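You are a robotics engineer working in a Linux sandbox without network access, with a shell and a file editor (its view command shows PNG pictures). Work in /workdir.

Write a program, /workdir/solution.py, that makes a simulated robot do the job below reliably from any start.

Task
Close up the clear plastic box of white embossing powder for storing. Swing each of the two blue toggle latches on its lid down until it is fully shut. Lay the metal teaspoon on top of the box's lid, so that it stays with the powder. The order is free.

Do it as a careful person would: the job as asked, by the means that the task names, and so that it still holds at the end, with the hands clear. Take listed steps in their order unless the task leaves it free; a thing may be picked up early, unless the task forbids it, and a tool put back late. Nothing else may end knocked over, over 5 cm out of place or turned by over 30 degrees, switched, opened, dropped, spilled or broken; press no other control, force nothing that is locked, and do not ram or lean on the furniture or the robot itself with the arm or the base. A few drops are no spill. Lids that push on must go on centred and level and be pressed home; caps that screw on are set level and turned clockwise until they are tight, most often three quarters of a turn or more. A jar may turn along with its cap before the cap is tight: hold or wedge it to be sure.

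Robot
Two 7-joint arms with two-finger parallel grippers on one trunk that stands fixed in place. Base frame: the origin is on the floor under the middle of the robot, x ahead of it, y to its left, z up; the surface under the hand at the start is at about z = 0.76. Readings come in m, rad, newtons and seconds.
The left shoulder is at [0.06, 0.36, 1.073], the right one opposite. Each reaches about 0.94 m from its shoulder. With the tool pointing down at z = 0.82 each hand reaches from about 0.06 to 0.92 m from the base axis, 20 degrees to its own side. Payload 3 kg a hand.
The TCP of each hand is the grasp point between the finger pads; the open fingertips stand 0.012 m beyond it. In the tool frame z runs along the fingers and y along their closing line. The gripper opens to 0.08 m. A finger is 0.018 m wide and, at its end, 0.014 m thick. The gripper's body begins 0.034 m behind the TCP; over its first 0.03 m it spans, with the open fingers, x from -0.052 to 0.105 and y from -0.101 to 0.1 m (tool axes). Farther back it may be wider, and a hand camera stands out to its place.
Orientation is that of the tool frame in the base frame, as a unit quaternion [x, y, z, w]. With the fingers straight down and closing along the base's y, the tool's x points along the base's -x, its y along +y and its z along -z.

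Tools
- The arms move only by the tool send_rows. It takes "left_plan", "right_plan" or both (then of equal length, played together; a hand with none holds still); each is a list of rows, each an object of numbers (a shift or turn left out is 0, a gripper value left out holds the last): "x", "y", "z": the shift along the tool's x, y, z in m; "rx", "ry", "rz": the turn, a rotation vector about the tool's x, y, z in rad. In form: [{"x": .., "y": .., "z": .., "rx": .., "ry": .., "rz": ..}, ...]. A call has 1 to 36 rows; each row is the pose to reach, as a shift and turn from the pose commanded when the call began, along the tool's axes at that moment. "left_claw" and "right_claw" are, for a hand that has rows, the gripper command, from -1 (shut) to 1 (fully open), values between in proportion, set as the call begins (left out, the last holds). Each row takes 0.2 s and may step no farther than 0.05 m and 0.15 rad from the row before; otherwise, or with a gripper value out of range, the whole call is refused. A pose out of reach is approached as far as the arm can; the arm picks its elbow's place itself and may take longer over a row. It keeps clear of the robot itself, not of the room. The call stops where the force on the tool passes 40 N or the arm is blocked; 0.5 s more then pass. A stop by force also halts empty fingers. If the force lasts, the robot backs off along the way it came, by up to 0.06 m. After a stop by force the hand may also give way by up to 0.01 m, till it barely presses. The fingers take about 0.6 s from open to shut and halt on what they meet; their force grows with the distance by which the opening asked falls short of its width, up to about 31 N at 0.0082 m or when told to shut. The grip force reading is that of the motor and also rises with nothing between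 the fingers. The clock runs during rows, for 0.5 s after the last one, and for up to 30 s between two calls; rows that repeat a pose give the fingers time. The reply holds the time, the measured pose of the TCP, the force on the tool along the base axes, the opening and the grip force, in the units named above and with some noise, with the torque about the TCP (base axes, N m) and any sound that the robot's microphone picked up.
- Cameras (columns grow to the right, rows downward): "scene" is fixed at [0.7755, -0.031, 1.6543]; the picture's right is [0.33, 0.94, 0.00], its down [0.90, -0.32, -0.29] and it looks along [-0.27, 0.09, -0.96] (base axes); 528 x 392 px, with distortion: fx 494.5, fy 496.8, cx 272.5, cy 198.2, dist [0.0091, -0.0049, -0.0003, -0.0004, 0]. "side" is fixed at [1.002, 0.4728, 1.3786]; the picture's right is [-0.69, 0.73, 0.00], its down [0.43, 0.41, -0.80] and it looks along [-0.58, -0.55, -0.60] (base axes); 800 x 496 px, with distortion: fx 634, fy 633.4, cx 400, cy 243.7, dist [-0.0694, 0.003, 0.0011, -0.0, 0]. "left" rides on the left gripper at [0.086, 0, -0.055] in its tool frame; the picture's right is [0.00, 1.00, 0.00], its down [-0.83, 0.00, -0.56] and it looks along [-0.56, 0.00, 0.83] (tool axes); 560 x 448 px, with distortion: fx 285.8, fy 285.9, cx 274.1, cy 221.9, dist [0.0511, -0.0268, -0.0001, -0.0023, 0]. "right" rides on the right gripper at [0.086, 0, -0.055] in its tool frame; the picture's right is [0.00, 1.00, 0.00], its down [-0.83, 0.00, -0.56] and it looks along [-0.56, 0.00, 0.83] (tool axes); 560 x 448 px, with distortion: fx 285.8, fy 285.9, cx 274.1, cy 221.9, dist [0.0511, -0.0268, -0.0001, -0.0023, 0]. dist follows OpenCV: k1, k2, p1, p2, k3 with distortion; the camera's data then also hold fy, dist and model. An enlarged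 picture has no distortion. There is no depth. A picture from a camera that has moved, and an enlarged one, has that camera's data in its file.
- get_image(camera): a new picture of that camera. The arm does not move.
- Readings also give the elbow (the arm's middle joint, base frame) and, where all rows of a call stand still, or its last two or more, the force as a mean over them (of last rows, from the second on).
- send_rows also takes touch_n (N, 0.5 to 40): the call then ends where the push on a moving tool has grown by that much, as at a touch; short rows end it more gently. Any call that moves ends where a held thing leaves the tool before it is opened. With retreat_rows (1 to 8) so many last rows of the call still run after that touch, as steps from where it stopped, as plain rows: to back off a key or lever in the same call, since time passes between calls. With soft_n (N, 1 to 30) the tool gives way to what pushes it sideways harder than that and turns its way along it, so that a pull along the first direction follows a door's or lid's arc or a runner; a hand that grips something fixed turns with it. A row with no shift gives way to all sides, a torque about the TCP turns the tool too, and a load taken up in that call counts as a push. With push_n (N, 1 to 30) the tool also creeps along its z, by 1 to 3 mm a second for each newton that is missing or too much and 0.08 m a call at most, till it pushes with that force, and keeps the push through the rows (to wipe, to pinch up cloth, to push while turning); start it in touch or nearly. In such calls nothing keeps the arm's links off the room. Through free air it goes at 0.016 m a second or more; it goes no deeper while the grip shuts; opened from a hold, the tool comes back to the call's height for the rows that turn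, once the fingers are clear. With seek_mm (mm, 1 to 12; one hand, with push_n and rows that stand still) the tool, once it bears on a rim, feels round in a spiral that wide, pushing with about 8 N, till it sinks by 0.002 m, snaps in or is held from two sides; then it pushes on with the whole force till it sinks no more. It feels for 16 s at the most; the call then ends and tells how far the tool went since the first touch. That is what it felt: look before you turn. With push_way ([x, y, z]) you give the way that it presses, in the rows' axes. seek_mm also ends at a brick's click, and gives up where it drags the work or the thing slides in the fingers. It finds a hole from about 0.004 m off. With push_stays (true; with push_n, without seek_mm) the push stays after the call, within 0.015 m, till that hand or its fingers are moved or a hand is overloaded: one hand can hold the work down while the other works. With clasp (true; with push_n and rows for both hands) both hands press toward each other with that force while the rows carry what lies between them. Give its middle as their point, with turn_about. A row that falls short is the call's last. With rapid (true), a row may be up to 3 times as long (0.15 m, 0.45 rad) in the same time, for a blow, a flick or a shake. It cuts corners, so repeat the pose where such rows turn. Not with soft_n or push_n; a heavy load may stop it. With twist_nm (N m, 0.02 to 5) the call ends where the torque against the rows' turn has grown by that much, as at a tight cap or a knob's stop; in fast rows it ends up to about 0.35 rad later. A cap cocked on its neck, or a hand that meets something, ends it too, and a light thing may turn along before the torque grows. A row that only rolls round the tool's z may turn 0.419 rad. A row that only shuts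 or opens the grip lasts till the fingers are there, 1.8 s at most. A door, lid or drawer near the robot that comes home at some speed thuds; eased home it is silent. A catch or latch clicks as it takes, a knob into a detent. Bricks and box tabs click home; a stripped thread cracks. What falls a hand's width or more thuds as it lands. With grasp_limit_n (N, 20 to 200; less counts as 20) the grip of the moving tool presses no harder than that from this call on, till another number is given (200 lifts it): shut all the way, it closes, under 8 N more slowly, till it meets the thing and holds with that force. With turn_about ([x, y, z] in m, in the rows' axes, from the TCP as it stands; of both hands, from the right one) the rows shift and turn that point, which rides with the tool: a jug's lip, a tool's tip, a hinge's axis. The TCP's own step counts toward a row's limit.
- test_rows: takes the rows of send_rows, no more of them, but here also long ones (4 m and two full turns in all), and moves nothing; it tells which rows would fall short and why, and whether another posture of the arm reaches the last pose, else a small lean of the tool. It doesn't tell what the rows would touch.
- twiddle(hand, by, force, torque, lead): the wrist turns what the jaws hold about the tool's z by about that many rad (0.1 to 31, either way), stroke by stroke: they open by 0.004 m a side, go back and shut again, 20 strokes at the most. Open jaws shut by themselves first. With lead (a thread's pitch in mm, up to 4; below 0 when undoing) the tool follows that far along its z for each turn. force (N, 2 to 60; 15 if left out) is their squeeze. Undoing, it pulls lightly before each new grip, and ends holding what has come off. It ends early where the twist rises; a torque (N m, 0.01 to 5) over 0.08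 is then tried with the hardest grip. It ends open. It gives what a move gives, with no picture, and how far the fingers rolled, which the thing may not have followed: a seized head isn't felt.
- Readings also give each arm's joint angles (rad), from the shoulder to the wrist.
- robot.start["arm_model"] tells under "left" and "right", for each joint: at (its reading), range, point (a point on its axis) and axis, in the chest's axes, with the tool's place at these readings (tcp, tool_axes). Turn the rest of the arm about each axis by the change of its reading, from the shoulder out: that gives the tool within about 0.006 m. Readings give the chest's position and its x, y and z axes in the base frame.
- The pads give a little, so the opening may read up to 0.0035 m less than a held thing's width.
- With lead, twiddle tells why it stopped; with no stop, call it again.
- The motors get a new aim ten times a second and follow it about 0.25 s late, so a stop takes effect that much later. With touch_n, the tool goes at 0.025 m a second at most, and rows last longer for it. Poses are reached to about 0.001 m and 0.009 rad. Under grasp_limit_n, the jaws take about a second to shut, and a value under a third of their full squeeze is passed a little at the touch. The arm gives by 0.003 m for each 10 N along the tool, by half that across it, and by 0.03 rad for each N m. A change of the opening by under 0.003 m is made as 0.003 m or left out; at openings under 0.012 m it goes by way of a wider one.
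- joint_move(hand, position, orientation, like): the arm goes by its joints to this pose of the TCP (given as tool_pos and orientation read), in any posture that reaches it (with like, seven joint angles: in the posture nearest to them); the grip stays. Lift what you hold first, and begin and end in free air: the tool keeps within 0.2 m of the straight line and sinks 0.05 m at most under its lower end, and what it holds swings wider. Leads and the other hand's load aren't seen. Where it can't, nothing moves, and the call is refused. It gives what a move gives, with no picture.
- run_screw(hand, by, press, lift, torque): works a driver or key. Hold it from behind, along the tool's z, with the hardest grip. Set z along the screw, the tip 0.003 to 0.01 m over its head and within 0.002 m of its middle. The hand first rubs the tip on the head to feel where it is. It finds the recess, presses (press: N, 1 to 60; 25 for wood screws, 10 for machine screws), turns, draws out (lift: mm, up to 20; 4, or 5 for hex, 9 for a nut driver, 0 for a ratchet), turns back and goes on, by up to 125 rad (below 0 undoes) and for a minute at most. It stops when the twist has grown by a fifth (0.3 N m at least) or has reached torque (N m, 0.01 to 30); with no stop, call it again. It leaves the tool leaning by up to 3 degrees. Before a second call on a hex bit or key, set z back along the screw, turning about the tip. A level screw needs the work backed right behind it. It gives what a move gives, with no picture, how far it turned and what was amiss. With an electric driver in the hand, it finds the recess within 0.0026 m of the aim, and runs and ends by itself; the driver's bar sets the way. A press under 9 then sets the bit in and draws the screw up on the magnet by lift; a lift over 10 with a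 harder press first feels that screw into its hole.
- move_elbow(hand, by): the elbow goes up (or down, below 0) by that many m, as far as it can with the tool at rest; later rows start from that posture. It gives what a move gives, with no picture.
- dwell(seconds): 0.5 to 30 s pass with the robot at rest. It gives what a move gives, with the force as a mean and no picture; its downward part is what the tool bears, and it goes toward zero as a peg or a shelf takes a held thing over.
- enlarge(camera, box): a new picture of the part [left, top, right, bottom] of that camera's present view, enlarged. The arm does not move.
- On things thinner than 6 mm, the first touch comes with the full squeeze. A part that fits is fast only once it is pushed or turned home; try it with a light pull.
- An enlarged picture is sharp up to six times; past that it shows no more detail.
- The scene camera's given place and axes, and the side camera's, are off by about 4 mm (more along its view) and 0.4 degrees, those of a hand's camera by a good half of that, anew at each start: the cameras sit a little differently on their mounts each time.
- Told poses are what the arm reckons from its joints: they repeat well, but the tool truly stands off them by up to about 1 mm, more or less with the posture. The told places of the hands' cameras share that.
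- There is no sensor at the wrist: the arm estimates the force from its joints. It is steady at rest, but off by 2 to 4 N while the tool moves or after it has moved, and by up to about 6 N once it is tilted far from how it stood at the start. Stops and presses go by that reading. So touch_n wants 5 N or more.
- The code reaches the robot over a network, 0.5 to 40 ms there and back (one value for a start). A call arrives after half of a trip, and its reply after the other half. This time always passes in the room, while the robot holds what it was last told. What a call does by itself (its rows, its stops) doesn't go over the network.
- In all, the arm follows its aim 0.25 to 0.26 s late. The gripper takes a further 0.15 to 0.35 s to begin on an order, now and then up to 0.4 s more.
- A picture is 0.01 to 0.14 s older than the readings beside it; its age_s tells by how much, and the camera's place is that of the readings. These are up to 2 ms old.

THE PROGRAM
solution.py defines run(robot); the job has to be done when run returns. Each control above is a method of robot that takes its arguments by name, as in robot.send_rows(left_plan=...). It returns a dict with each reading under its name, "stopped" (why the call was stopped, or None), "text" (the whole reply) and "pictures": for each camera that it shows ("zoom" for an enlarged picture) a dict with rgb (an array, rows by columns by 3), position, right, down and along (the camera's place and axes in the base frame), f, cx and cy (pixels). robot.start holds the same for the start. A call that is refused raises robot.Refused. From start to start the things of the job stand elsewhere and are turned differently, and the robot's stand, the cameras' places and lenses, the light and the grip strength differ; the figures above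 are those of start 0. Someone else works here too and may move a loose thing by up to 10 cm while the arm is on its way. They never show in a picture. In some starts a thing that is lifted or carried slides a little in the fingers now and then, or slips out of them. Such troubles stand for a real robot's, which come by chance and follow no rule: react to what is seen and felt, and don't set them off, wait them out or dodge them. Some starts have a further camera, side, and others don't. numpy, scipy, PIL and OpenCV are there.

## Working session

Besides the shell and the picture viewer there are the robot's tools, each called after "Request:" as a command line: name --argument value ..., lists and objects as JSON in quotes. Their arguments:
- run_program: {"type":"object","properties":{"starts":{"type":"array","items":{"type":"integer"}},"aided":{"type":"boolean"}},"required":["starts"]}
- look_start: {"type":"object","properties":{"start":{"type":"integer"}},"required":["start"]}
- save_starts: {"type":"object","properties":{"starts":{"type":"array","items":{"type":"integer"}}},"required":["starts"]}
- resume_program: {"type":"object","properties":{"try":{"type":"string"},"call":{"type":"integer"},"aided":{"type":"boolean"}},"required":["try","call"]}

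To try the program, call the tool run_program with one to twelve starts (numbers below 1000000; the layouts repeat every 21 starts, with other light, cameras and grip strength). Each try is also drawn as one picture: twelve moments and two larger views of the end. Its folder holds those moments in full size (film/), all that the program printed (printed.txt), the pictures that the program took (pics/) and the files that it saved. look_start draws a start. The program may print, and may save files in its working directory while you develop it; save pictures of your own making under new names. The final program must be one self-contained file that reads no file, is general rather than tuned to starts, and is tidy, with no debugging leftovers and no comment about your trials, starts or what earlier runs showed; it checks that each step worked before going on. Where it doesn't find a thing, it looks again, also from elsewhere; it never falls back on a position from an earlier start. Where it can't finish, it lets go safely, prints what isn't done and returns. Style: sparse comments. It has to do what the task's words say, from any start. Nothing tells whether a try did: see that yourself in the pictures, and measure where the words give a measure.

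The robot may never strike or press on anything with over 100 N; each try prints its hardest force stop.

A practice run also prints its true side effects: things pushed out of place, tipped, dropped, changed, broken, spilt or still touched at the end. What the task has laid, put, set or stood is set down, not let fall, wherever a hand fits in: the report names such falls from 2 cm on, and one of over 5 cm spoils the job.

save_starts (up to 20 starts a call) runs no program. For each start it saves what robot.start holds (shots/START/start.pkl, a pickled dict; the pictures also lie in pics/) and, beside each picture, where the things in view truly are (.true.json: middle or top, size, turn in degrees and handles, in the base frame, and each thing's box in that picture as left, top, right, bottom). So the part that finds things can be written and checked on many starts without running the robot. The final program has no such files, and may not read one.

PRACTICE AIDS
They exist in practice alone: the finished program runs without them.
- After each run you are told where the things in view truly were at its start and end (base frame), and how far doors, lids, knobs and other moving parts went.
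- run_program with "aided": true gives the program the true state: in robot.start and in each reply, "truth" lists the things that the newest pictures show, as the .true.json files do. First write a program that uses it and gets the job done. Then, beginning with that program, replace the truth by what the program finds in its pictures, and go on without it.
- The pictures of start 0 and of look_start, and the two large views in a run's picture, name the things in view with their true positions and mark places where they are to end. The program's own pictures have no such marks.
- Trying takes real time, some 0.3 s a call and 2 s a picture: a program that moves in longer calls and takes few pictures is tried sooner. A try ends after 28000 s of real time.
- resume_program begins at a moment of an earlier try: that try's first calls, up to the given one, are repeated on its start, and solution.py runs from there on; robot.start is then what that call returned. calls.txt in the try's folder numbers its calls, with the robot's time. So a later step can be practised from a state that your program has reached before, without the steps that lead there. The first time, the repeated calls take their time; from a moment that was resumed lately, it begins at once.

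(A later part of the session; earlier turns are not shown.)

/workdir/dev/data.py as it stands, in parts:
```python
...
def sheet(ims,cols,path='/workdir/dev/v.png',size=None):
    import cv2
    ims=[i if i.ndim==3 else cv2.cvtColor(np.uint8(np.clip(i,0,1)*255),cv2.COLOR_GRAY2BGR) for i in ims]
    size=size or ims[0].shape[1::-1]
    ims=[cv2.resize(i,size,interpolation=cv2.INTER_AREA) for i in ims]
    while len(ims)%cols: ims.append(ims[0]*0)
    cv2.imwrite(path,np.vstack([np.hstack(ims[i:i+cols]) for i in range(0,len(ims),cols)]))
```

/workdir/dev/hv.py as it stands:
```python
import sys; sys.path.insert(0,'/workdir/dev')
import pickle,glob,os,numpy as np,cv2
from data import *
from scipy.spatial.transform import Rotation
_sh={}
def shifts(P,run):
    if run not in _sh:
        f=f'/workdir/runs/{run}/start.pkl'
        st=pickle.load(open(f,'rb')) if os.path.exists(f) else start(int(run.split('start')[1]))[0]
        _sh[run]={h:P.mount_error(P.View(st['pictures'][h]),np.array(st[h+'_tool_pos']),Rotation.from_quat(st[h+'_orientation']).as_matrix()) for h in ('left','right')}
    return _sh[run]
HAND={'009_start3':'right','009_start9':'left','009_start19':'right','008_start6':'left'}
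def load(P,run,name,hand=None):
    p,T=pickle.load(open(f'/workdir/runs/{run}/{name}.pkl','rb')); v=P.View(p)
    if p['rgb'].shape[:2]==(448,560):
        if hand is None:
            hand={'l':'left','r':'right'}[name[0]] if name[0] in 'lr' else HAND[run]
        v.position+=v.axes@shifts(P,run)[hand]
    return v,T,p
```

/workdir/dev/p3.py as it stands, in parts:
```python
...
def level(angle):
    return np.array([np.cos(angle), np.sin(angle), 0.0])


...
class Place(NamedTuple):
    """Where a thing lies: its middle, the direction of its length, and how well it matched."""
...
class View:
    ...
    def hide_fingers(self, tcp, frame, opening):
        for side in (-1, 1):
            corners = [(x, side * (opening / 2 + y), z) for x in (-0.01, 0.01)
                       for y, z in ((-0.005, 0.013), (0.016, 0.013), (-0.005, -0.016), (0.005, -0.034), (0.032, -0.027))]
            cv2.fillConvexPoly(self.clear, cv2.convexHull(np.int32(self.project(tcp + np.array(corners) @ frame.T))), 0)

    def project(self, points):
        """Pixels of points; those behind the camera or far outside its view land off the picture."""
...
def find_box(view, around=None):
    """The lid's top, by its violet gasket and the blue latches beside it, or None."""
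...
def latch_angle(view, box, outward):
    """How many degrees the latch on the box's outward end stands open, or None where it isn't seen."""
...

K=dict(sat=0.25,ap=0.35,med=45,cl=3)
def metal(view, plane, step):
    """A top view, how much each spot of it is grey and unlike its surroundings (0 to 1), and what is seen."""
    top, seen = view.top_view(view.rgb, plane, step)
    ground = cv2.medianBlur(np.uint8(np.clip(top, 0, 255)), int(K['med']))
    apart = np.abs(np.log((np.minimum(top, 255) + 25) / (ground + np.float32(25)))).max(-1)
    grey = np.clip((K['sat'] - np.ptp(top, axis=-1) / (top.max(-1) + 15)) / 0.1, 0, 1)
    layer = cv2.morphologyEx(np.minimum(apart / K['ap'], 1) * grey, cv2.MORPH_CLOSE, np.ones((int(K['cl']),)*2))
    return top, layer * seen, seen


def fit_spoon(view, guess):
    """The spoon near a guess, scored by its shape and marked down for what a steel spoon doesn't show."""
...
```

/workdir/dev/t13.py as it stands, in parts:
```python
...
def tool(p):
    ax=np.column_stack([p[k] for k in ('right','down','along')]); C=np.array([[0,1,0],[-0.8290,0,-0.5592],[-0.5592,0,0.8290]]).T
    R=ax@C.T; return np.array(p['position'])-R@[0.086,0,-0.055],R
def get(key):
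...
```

```bash
cd /workdir/dev; python - <<'E'
s=open('p3.py').read()
s=s.replace("K=dict(sat=0.25,ap=0.35,med=45,cl=3)","K=dict(sat=0.25,ap=0.35,med=45,cl=3,bu=0.06,wb=0.5,hp=1.5,bs=1.0)")
s=s.replace("""    layer = cv2.morphologyEx(np.minimum(apart / K['ap'], 1) * grey, cv2.MORPH_CLOSE, np.ones((int(K['cl']),)*2))
""","""    shade = np.log(top.mean(-1) + 25)
    busy = cv2.GaussianBlur(np.abs(shade - cv2.GaussianBlur(shade, (0, 0), K['hp'])), (0, 0), K['bs'])
    layer = (1 - K['wb']) * np.minimum(apart / K['ap'], 1) + K['wb'] * np.minimum(busy / K['bu'], 1)
    layer = cv2.morphologyEx(layer * grey, cv2.MORPH_CLOSE, np.ones((int(K['cl']),)*2))
""")
open('p3.py','w').write(s)
E
cat > t16.py <<'E'
# refit stored candidates with other constants
import sys,itertools; args=sys.argv[1:]; sys.argv=['x','run']
from t13 import *
np.set_printoptions(precision=2,suppress=True,linewidth=200)
if not os.path.exists('base.pkl'):
    F=pickle.load(open('feats.pkl','rb')); r=lambda x:max(x,0)
    def sc(D): return D['ncc']-r(0.6-D['bowl'])-r(0.45-D['hmean'])-r(0.55-D['lum'])-r(D['bg']-0.25)*0.5-2*r(0.14-D['var'])
    pos=[f for f in F if abs(f[3][0])<0.025 and abs(f[3][1])<0.02 and abs(f[3][2])<0.2 and f[2]['seen']>0.9]
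    neg=sorted([f for f in F if np.hypot(*f[3][:2])>0.08],key=lambda f:-sc(f[2]))[:260]
    items=sorted([(f[0],f[1],1) for f in pos]+[(f[0],f[1],0) for f in neg],key=lambda i:str(i[0]))
    pickle.dump(items,open('base.pkl','wb'))
items=pickle.load(open('base.pkl','rb'))
sets=[dict((a.split('=')[0],float(a.split('=')[1])) for a in s.split(',') if a) for s in args]
K0=dict(P.K)
def job(g):
    v,t=get(g[0][0]); out=[]
    for key,pl,y in g:
        row=[]
        for s in sets: P.K.update(K0); P.K.update(s); row.append(P.fit_spoon(v,P.Place(*pl))[1])
        out.append((key,pl,y,row))
    return out
with Pool(2) as p: R=sum(p.map(job,[list(g) for k,g in itertools.groupby(items,key=lambda r:r[0])]),[])
pickle.dump(R,open('refit.pkl','wb'))
y=np.array([r[2] for r in R])>0; hand=np.array([r[0][2][:4] not in ('scen','side') for r in R]); r_=lambda x:np.maximum(x,0)
for i,s in enumerate(sets):
    D={n:np.array([r[3][i][n] for r in R]) for n in R[0][3][0]}
    sc=D['ncc']-r_(0.55-D['bowl'])-r_(0.4-D['hmean'])-r_(0.55-D['lum'])-r_(D['bg']-0.25)*0.5-2*r_(0.14-D['var'])
    print(s)
    for nm,m in (('hand',hand),('far',~hand)):
        print('  ',nm,'auc %.4f'%(sc[y&m][:,None]>sc[~y&m]).mean(),np.sort(sc[y&m])[:9],np.sort(sc[~y&m])[-6:])
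E
time python t16.py wb=0 wb=0.5 wb=1 wb=0.5,bu=0.04 wb=0.5,cl=5 wb=0.7,bu=0.04,hp=1,bs=0.8,cl=5 wb=0.5,sat=0.2
```

```text
{'wb': 0.0}
   hand auc 0.8745 [0.54 0.57 0.57 0.58 0.58 0.61 0.63 0.64 0.64] [0.66 0.67 0.68 0.68 0.68 0.69]
   far auc 0.9498 [0.4  0.51 0.57 0.6  0.6  0.6  0.61 0.63 0.64] [0.7  0.7  0.71 0.71 0.73 0.74]
{'wb': 0.5}
   hand auc 0.9889 [0.59 0.66 0.67 0.69 0.7  0.71 0.72 0.72 0.73] [0.63 0.65 0.65 0.65 0.66 0.67]
   far auc 0.9745 [0.34 0.39 0.49 0.62 0.63 0.63 0.67 0.69 0.7 ] [0.69 0.69 0.69 0.69 0.69 0.7 ]
{'wb': 1.0}
   hand auc 0.9946 [0.56 0.62 0.63 0.65 0.67 0.68 0.68 0.68 0.68] [0.59 0.59 0.59 0.59 0.6  0.6 ]
   far auc 0.9895 [0.45 0.56 0.57 0.59 0.61 0.61 0.65 0.67 0.69] [0.64 0.65 0.68 0.68 0.68 0.7 ]
{'wb': 0.5, 'bu': 0.04}
   hand auc 0.9972 [0.62 0.64 0.66 0.69 0.7  0.7  0.7  0.72 0.73] [0.63 0.65 0.65 0.66 0.66 0.66]
   far auc 0.9806 [0.38 0.49 0.61 0.63 0.64 0.68 0.68 0.69 0.7 ] [0.69 0.7  0.7  0.7  0.71 0.71]
{'wb': 0.5, 'cl': 5.0}
   hand auc 0.9998 [0.66 0.69 0.72 0.72 0.72 0.72 0.73 0.73 0.73] [0.64 0.65 0.65 0.66 0.66 0.67]
   far auc 0.9745 [0.39 0.44 0.5  0.62 0.64 0.65 0.69 0.71 0.71] [0.68 0.69 0.71 0.72 0.72 0.72]
{'wb': 0.7, 'bu': 0.04, 'hp': 1.0, 'bs': 0.8, 'cl': 5.0}
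   hand auc 1.0000 [0.65 0.68 0.68 0.69 0.71 0.71 0.72 0.74 0.75] [0.61 0.61 0.62 0.62 0.63 0.65]
   far auc 0.9834 [0.18 0.44 0.61 0.62 0.66 0.69 0.7  0.71 0.72] [0.68 0.69 0.7  0.71 0.71 0.72]
{'wb': 0.5, 'sat': 0.2}
   hand auc 0.9879 [0.59 0.61 0.67 0.71 0.71 0.71 0.72 0.73 0.73] [0.63 0.63 0.63 0.63 0.64 0.68]
   far auc 0.9762 [0.34 0.39 0.49 0.62 0.62 0.63 0.67 0.69 0.7 ] [0.64 0.64 0.64 0.65 0.69 0.69]
real	1m26.505s
user	2m42.039s
sys	0m1.520s
```

```bash
cd /workdir/dev; time python t16.py wb=1,cl=5,bu=0.04 wb=1,cl=7,bu=0.04,hp=1,bs=0.8 wb=1,cl=7,bu=0.03,hp=1,bs=0.7 wb=0.7,cl=7,bu=0.04,hp=1,bs=0.8 wb=0.7,cl=5,bu=0.05 wb=0.7,cl=7,bu=0.05,sat=0.2 wb=0.7,cl=9,bu=0.04,hp=1.2,bs=0.7,sat=0.2
```

```text
{'wb': 1.0, 'cl': 5.0, 'bu': 0.04}
   hand auc 0.9772 [0.51 0.54 0.55 0.59 0.62 0.66 0.67 0.68 0.7 ] [0.61 0.61 0.61 0.61 0.61 0.67]
   far auc 0.9899 [0.12 0.63 0.65 0.67 0.68 0.7  0.71 0.71 0.73] [0.67 0.7  0.71 0.72 0.72 0.73]
{'wb': 1.0, 'cl': 7.0, 'bu': 0.04, 'hp': 1.0, 'bs': 0.8}
   hand auc 0.9802 [0.53 0.57 0.58 0.6  0.66 0.68 0.69 0.7  0.74] [0.6  0.6  0.61 0.61 0.62 0.68]
   far auc 0.9907 [0.47 0.59 0.6  0.6  0.61 0.66 0.67 0.7  0.72] [0.66 0.67 0.72 0.72 0.73 0.73]
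{'wb': 1.0, 'cl': 7.0, 'bu': 0.03, 'hp': 1.0, 'bs': 0.7}
   hand auc 0.9486 [0.46 0.52 0.52 0.58 0.59 0.65 0.67 0.68 0.7 ] [0.6  0.61 0.61 0.62 0.62 0.68]
   far auc 0.9963 [0.59 0.62 0.68 0.68 0.7  0.73 0.73 0.73 0.74] [0.67 0.68 0.74 0.74 0.74 0.74]
{'wb': 0.7, 'cl': 7.0, 'bu': 0.04, 'hp': 1.0, 'bs': 0.8}
   hand auc 0.9984 [0.63 0.64 0.66 0.67 0.71 0.72 0.73 0.73 0.75] [0.62 0.63 0.63 0.64 0.66 0.66]
   far auc 0.9957 [0.6  0.61 0.64 0.66 0.69 0.7  0.73 0.74 0.74] [0.68 0.68 0.73 0.73 0.73 0.74]
{'wb': 0.7, 'cl': 5.0, 'bu': 0.05}
   hand auc 0.9996 [0.64 0.66 0.67 0.68 0.72 0.72 0.72 0.73 0.74] [0.63 0.63 0.64 0.64 0.65 0.66]
   far auc 0.9897 [0.29 0.62 0.66 0.66 0.66 0.69 0.71 0.72 0.73] [0.67 0.71 0.72 0.72 0.72 0.73]
{'wb': 0.7, 'cl': 7.0, 'bu': 0.05, 'sat': 0.2}
   hand auc 0.9952 [0.6  0.64 0.66 0.67 0.73 0.73 0.74 0.75 0.75] [0.63 0.63 0.63 0.63 0.65 0.67]
   far auc 0.9984 [0.63 0.67 0.67 0.67 0.68 0.7  0.72 0.74 0.74] [0.64 0.65 0.66 0.68 0.7  0.75]
{'wb': 0.7, 'cl': 9.0, 'bu': 0.04, 'hp': 1.2, 'bs': 0.7, 'sat': 0.2}
   hand auc 0.9732 [0.56 0.59 0.61 0.65 0.69 0.69 0.71 0.73 0.74] [0.64 0.64 0.64 0.64 0.64 0.67]
   far auc 0.9982 [0.64 0.68 0.69 0.7  0.7  0.71 0.73 0.74 0.75] [0.67 0.68 0.69 0.7  0.72 0.75]
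real	1m26.504s
user	2m43.977s
sys	0m1.411s
```

```bash
cd /workdir/dev; sed -i 's/^K=dict.*/K=dict(sat=0.22,ap=0.35,med=45,cl=6,bu=0.045,wb=0.6,hp=1.2,bs=0.8)/; s/np.ones((int(K\[.cl.\]),)\*2))/cv2.getStructuringElement(cv2.MORPH_ELLIPSE, (7, 7)))/' p3.py; grep -n MORPH_CLOSE p3.py; sed -i "s/^s=D\['ncc'\].*/s=D['ncc']-r(0.55-D['bowl'])-r(0.4-D['hmean'])-r(0.55-D['lum'])-r(D['bg']-0.25)*0.5-2*r(0.14-D['var']); pos\&=D['seen']>0.85/" t14.py; time python t13.py all; python t14.py
```

```text
239:    layer = cv2.morphologyEx(layer * grey, cv2.MORPH_CLOSE, cv2.getStructuringElement(cv2.MORPH_ELLIPSE, (7, 7)))
174 1549
ncc     [0.   0.65 0.74 0.88 0.96 0.97 0.98] [0.   0.4  0.46 0.58 0.67 0.71 0.85]
bowl    [0.09 0.62 0.69 0.86 0.96 0.98 0.98] [0.   0.09 0.14 0.46 0.69 0.83 0.97]
hmin    [0.   0.   0.3  0.72 0.89 0.92 0.95] [0.   0.   0.09 0.53 0.98 1.   1.  ]
hmean   [0.   0.32 0.5  0.8  0.93 0.95 0.97] [0.   0.09 0.31 0.62 0.99 1.   1.  ]
end     [0.   0.   0.02 0.04 0.08 0.25 0.53] [0.   0.   0.   0.2  0.72 0.98 1.  ]
var     [0.15 0.17 0.19 0.23 0.26 0.28 0.32] [0.01 0.08 0.12 0.32 0.6  0.71 0.76]
lum     [0.53 0.55 0.58 0.66 0.75 0.79 0.92] [0.   0.16 0.29 0.85 1.16 1.25 1.47]
bg      [0.   0.   0.   0.04 0.15 0.2  0.23] [0.   0.01 0.04 0.37 1.46 1.56 1.64]
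bgh     [0.   0.   0.   0.04 0.14 0.18 0.34] [0.   0.01 0.05 0.38 1.48 1.58 2.09]
sat     [0.01 0.02 0.03 0.04 0.06 0.07 0.11] [0.   0.01 0.01 0.02 0.08 0.14 0.36]
seen    [0.42 0.78 1.   1.   1.   1.   1.  ] [0.25 0.63 0.93 1.   1.   1.   1.  ]
['ncc', 'bowl', 'hmin', 'hmean', 'end', 'var', 'lum', 'bg', 'bgh', 'sat', 'seen']
N 0.76 (57, 'scene') [0.29 0.29] [0.76 0.64 0.63 0.78 0.25 0.35 0.86 0.06 0.04 0.02 0.93]
N 0.72 (43, 'scene') [0.31 0.35] [0.72 0.57 0.65 0.78 0.18 0.36 0.92 0.04 0.03 0.02 0.9 ]
N 0.72 (8, 'scene') [0.29 0.33] [0.72 0.61 0.66 0.82 0.27 0.36 0.97 0.06 0.05 0.02 0.92]
N 0.71 (19, 'scene') [ 0.78 -0.35] [0.71 0.72 0.2  0.53 0.   0.35 0.59 0.14 0.05 0.14 1.  ]
N 0.69 (16, 'scene') [0.35 0.37] [0.69 0.62 0.46 0.6  0.04 0.36 0.9  0.03 0.04 0.01 0.95]
N 0.69 (39, 'side') [0.44 0.4 ] [0.69 0.68 0.77 0.86 0.05 0.42 0.55 0.16 0.14 0.02 1.  ]
N 0.69 ('009_start19', 'scene2') [ 0.78 -0.35] [0.69 0.63 0.18 0.45 0.   0.33 0.59 0.12 0.04 0.16 1.  ]
N 0.69 ('009_start19', 'scene1') [ 0.78 -0.35] [0.69 0.61 0.17 0.46 0.   0.33 0.59 0.12 0.05 0.16 1.  ]
N 0.69 ('009_start19', 'scene0') [ 0.78 -0.35] [0.69 0.61 0.16 0.45 0.   0.33 0.59 0.12 0.04 0.16 1.  ]
N 0.67 (32, 'left') [0.66 0.04] [0.67 0.62 0.   0.5  0.   0.25 0.85 0.04 0.24 0.07 1.  ]
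P 0.62 (6, 'side') [ 0.26 -0.24] [0.62 0.62 0.5  0.6  0.02 0.24 0.92 0.14 0.08 0.06 1.  ]
P 0.64 ('009_start9', 'mid1') [0.73 0.02] [0.64 0.97 0.59 0.72 0.21 0.25 0.75 0.   0.   0.11 1.  ]
P 0.67 (27, 'side') [ 0.26 -0.22] [0.67 0.86 0.53 0.65 0.04 0.29 0.77 0.19 0.17 0.02 1.  ]
P 0.69 ('009_start19', 'mid1') [0.68 0.07] [0.69 0.77 0.87 0.94 0.48 0.18 0.75 0.   0.03 0.07 1.  ]
P 0.69 ('008_start6', 'done') [0.68 0.02] [0.69 0.98 0.87 0.91 0.25 0.25 0.81 0.05 0.12 0.07 1.  ]
P 0.70 ('009_start3', 'mid2') [ 0.48 -0.02] [0.7  0.68 0.55 0.7  0.02 0.17 0.66 0.05 0.   0.03 1.  ]
P 0.70 (38, 'side') [0.29 0.14] [0.7  0.78 0.65 0.71 0.07 0.18 0.64 0.22 0.13 0.03 1.  ]
P 0.70 ('009_start9', 'hi1') [0.73 0.02] [0.7  0.98 0.82 0.86 0.36 0.25 0.79 0.04 0.11 0.06 1.  ]
P 0.71 (11, 'scene') [ 0.38 -0.3 ] [0.71 0.6  0.64 0.8  0.05 0.2  0.88 0.06 0.01 0.02 1.  ]
P 0.71 (48, 'scene') [ 0.25 -0.23] [0.71 0.84 0.19 0.58 0.06 0.2  0.68 0.1  0.09 0.03 1.  ]
P 0.73 (18, 'side') [ 0.44 -0.23] [0.73 0.74 0.21 0.66 0.08 0.22 0.64 0.14 0.19 0.04 1.  ]
P 0.73 (14, 'side') [0.35 0.01] [0.73 0.67 0.42 0.69 0.03 0.22 0.78 0.23 0.19 0.03 1.  ]
P 0.73 (24, 'side') [0.3  0.21] [0.73 0.58 0.34 0.47 0.05 0.17 0.66 0.02 0.02 0.04 1.  ]
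P 0.74 ('009_start19', 'rdone') [0.68 0.07] [0.74 0.69 0.82 0.87 0.26 0.16 0.77 0.   0.02 0.05 1.  ]
P 0.74 ('009_start9', 'rdone') [0.73 0.02] [0.74 0.69 0.8  0.9  0.25 0.18 0.82 0.02 0.03 0.06 1.  ]
P 0.74 ('009_start3', 'hi2') [ 0.48 -0.02] [0.74 0.62 0.75 0.83 0.04 0.17 0.75 0.04 0.01 0.03 1.  ]
missed [('009_start3', 'ldone'), ('009_start3', 'rdone')] [(7, 'side'), (12, 'side'), (28, 'side'), (40, 'side'), (41, 'side'), (45, 'side'), (48, 'side'), (51, 'side')]
[[-12.59  -6.21   0.72   3.21   8.65]
 [ -3.81  -1.66  -0.6    0.68   1.19]
 [ -0.88  -0.75  -0.01   1.11   1.98]]
real	3m25.688s
user	6m28.149s
sys	0m9.588s
```

```bash
cd /workdir/dev; cat > t17.py <<'E'
import sys; sys.argv=['x','run']
from t13 import *
np.set_printoptions(precision=2,suppress=True,linewidth=200)
ims=[]
for run in ('009_start3','009_start9','009_start19','008_start6'):
  for n in ('open','low','half0','half1','half','shut','done'):
    if not os.path.exists(f'../runs/{run}/l{n}.pkl'): continue
    for h in 'lr':
        if not os.path.exists(f'../runs/{run}/{h}{n}.pkl'): continue
        v,T,p=load(P,run,h+n); v.hide_fingers(*tool(p),0.08)
        pl=np.array(T['left powder box latch']['pivot']); pr=np.array(T['right powder box latch']['pivot']); c=(pl+pr)/2+P.UP*0.001
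        b=P.find_box(v,P.Place(c,0)); u=P.level(b.yaw); u*=np.sign(u[1])*(1 if h=='l' else -1)
        ov=P.latch_angle(v,b,u); now=T[{'l':'left','r':'right'}[h]+' powder box latch']['now']
        print(run[4:],h+n,'%.2f'%b.score,(b.middle-c)*1000,'true',now,'est',max(ov,key=ov.get),np.array(list(ov.values())))
        if n!='low' and run!='008_start6' and n!='done':
            x,y=v.project(b.middle+0.0905*u).astype(int); ims.append(np.uint8(np.clip(v.rgb,0,255))[y-35:y+25,x-80:x+80,::-1])
sheet(ims,4,size=(400,150))
E
python t17.py
```

```text
start3 lopen 0.91 [ 0.6  -1.52 -0.15] true 100.0 est 100 [0.72 0.8  0.84 0.79 0.75 0.76 0.77 0.83 0.88 0.89 0.91]
start3 ropen 0.93 [-1.12  0.81 -1.19] true 100.0 est 100 [0.69 0.77 0.81 0.76 0.73 0.73 0.74 0.8  0.88 0.92 0.94]
start3 llow 0.90 [ 1.05 -1.18  0.83] true 100.0 est 90 [0.75 0.69 0.66 0.65 0.65 0.7  0.73 0.72 0.75 0.79 0.78]
start3 rlow 0.83 [-1.77  0.59  0.  ] true 100.0 est 100 [0.69 0.64 0.61 0.59 0.61 0.66 0.73 0.75 0.78 0.84 0.86]
start3 lhalf0 0.91 [ 0.42 -1.38 -0.57] true 61.8 est 40 [0.69 0.82 0.9  0.99 0.99 0.95 0.99 0.94 0.91 0.86 0.75]
start3 rhalf0 0.94 [-1.58  0.35 -1.33] true 62.0 est 40 [0.68 0.8  0.89 0.95 0.96 0.94 0.95 0.94 0.91 0.86 0.76]
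start3 lhalf1 0.91 [ 0.61 -1.31 -0.53] true 36.5 est 30 [0.72 0.85 0.94 0.97 0.92 0.9  0.91 0.89 0.84 0.81 0.73]
start3 rhalf1 0.94 [-1.21  0.53 -0.91] true 32.9 est 30 [0.7  0.83 0.93 0.98 0.93 0.91 0.92 0.9  0.87 0.83 0.74]
start3 lshut 0.92 [ 0.31 -1.4  -0.55] true -0.0 est 0 [0.95 0.8  0.71 0.66 0.63 0.6  0.61 0.59 0.58 0.59 0.61]
start3 rshut 0.94 [-1.43  0.42 -1.15] true -0.0 est 0 [0.93 0.81 0.72 0.66 0.63 0.61 0.62 0.61 0.59 0.6  0.61]
start3 ldone 0.91 [ 0.78 -1.4   0.08] true -0.0 est 0 [0.93 0.8  0.71 0.65 0.62 0.6  0.61 0.6  0.58 0.59 0.61]
start3 rdone 0.94 [-1.37  0.27 -1.1 ] true -0.0 est 0 [0.94 0.81 0.72 0.66 0.63 0.62 0.62 0.61 0.6  0.6  0.62]
start9 lopen 0.92 [ 1.1  -1.58  0.58] true 100.0 est 100 [0.71 0.78 0.84 0.81 0.78 0.77 0.79 0.85 0.88 0.89 0.92]
start9 ropen 0.94 [ 1.01  1.31 -0.6 ] true 100.0 est 100 [0.68 0.77 0.82 0.8  0.77 0.76 0.77 0.83 0.9  0.9  0.93]
start9 llow 0.90 [ 1.42 -1.66  1.85] true 100.0 est 90 [0.74 0.69 0.66 0.65 0.65 0.71 0.75 0.75 0.77 0.81 0.76]
start9 rlow 0.84 [0.44 0.99 0.95] true 100.0 est 90 [0.75 0.69 0.65 0.63 0.63 0.68 0.75 0.77 0.79 0.84 0.82]
start9 lhalf0 0.93 [ 1.11 -1.36  0.3 ] true 58.3 est 40 [0.68 0.79 0.9  0.97 0.98 0.96 0.96 0.94 0.9  0.84 0.72]
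start9 rhalf0 0.94 [ 0.47  1.58 -0.67] true 67.3 est 40 [0.67 0.78 0.88 0.95 0.97 0.96 0.96 0.95 0.92 0.87 0.77]
start9 lhalf1 0.94 [ 1.17 -1.39  0.34] true 33.9 est 30 [0.71 0.83 0.93 0.96 0.96 0.92 0.93 0.91 0.86 0.81 0.72]
start9 rhalf1 0.94 [ 0.82  1.42 -0.62] true 31.4 est 30 [0.69 0.82 0.91 0.98 0.94 0.93 0.92 0.92 0.88 0.84 0.75]
start9 lshut 0.93 [ 0.76 -0.07 -1.77] true -0.0 est 0 [0.96 0.83 0.74 0.68 0.65 0.63 0.63 0.62 0.6  0.61 0.63]
start9 rshut 0.95 [ 0.02  1.57 -1.74] true -0.0 est 0 [0.92 0.82 0.72 0.66 0.63 0.62 0.61 0.61 0.6  0.61 0.61]
start9 ldone 0.94 [ 0.8  -1.05  0.3 ] true -0.0 est 0 [0.96 0.82 0.75 0.68 0.65 0.63 0.64 0.62 0.6  0.61 0.63]
start9 rdone 0.94 [ 0.38  1.79 -0.51] true -0.0 est 0 [0.93 0.82 0.71 0.66 0.62 0.61 0.62 0.61 0.6  0.6  0.61]
start19 lopen 0.90 [ 1.65 -1.68 -0.54] true 100.0 est 100 [0.72 0.78 0.8  0.77 0.74 0.75 0.77 0.85 0.88 0.9  0.92]
start19 ropen 0.94 [ 0.34  4.45 -0.1 ] true 100.0 est 100 [0.71 0.78 0.82 0.78 0.76 0.75 0.77 0.83 0.89 0.9  0.94]
start19 llow 0.89 [ 1.8  -2.21  0.11] true 100.0 est 90 [0.72 0.7  0.66 0.64 0.64 0.69 0.74 0.75 0.78 0.81 0.81]
start19 rlow 0.85 [-0.15  4.4   0.65] true 100.0 est 90 [0.7  0.66 0.65 0.63 0.65 0.69 0.75 0.75 0.79 0.84 0.79]
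start19 lhalf0 0.90 [ 1.63 -1.42 -0.67] true 59.8 est 60 [0.69 0.8  0.9  0.96 0.95 0.95 0.96 0.94 0.89 0.84 0.75]
start19 rhalf0 0.95 [ 0.13  4.17 -0.54] true 62.2 est 30 [0.69 0.82 0.91 0.97 0.95 0.94 0.95 0.93 0.89 0.84 0.73]
start19 lhalf1 0.90 [ 1.62 -1.43 -0.48] true 36.7 est 30 [0.71 0.81 0.93 0.97 0.97 0.96 0.92 0.92 0.88 0.84 0.74]
start19 rhalf1 0.95 [ 0.1   4.23 -0.4 ] true 36.5 est 30 [0.7  0.82 0.91 0.98 0.96 0.94 0.96 0.93 0.87 0.81 0.71]
start19 lshut 0.89 [ 1.42 -1.47 -0.74] true -0.0 est 0 [0.95 0.82 0.74 0.68 0.65 0.64 0.64 0.63 0.62 0.62 0.64]
start19 rshut 0.95 [-0.15  3.85 -0.85] true -0.0 est 0 [0.96 0.85 0.76 0.7  0.67 0.66 0.66 0.65 0.64 0.64 0.66]
start19 ldone 0.89 [ 1.63 -1.23 -0.6 ] true -0.0 est 0 [0.93 0.81 0.73 0.66 0.63 0.63 0.62 0.62 0.6  0.6  0.62]
start19 rdone 0.95 [ 0.29  4.23 -0.47] true -0.0 est 0 [0.97 0.82 0.75 0.69 0.67 0.65 0.65 0.65 0.63 0.63 0.65]
start6 lopen 0.94 [ 1.31 -1.46  0.3 ] true 100.0 est 100 [0.69 0.77 0.81 0.81 0.78 0.79 0.83 0.88 0.93 0.91 0.94]
start6 ropen 0.93 [-0.2  -0.55 -1.65] true 100.0 est 100 [0.67 0.75 0.8  0.76 0.73 0.73 0.74 0.8  0.87 0.9  0.94]
start6 lhalf 0.94 [ 1.12 -1.24  0.04] true 60.8 est 60 [0.68 0.8  0.9  0.96 0.96 0.95 0.97 0.95 0.89 0.82 0.71]
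start6 rhalf 0.93 [-0.06 -0.38 -1.68] true 59.8 est 50 [0.66 0.78 0.88 0.95 0.97 0.97 0.96 0.95 0.91 0.86 0.77]
start6 lshut 0.94 [ 0.61 -1.13  0.02] true -0.0 est 0 [0.95 0.83 0.74 0.68 0.64 0.63 0.63 0.62 0.61 0.62 0.63]
start6 rshut 0.93 [-0.32 -0.14 -1.08] true -0.0 est 0 [0.95 0.82 0.73 0.67 0.64 0.62 0.62 0.62 0.6  0.6  0.62]
```

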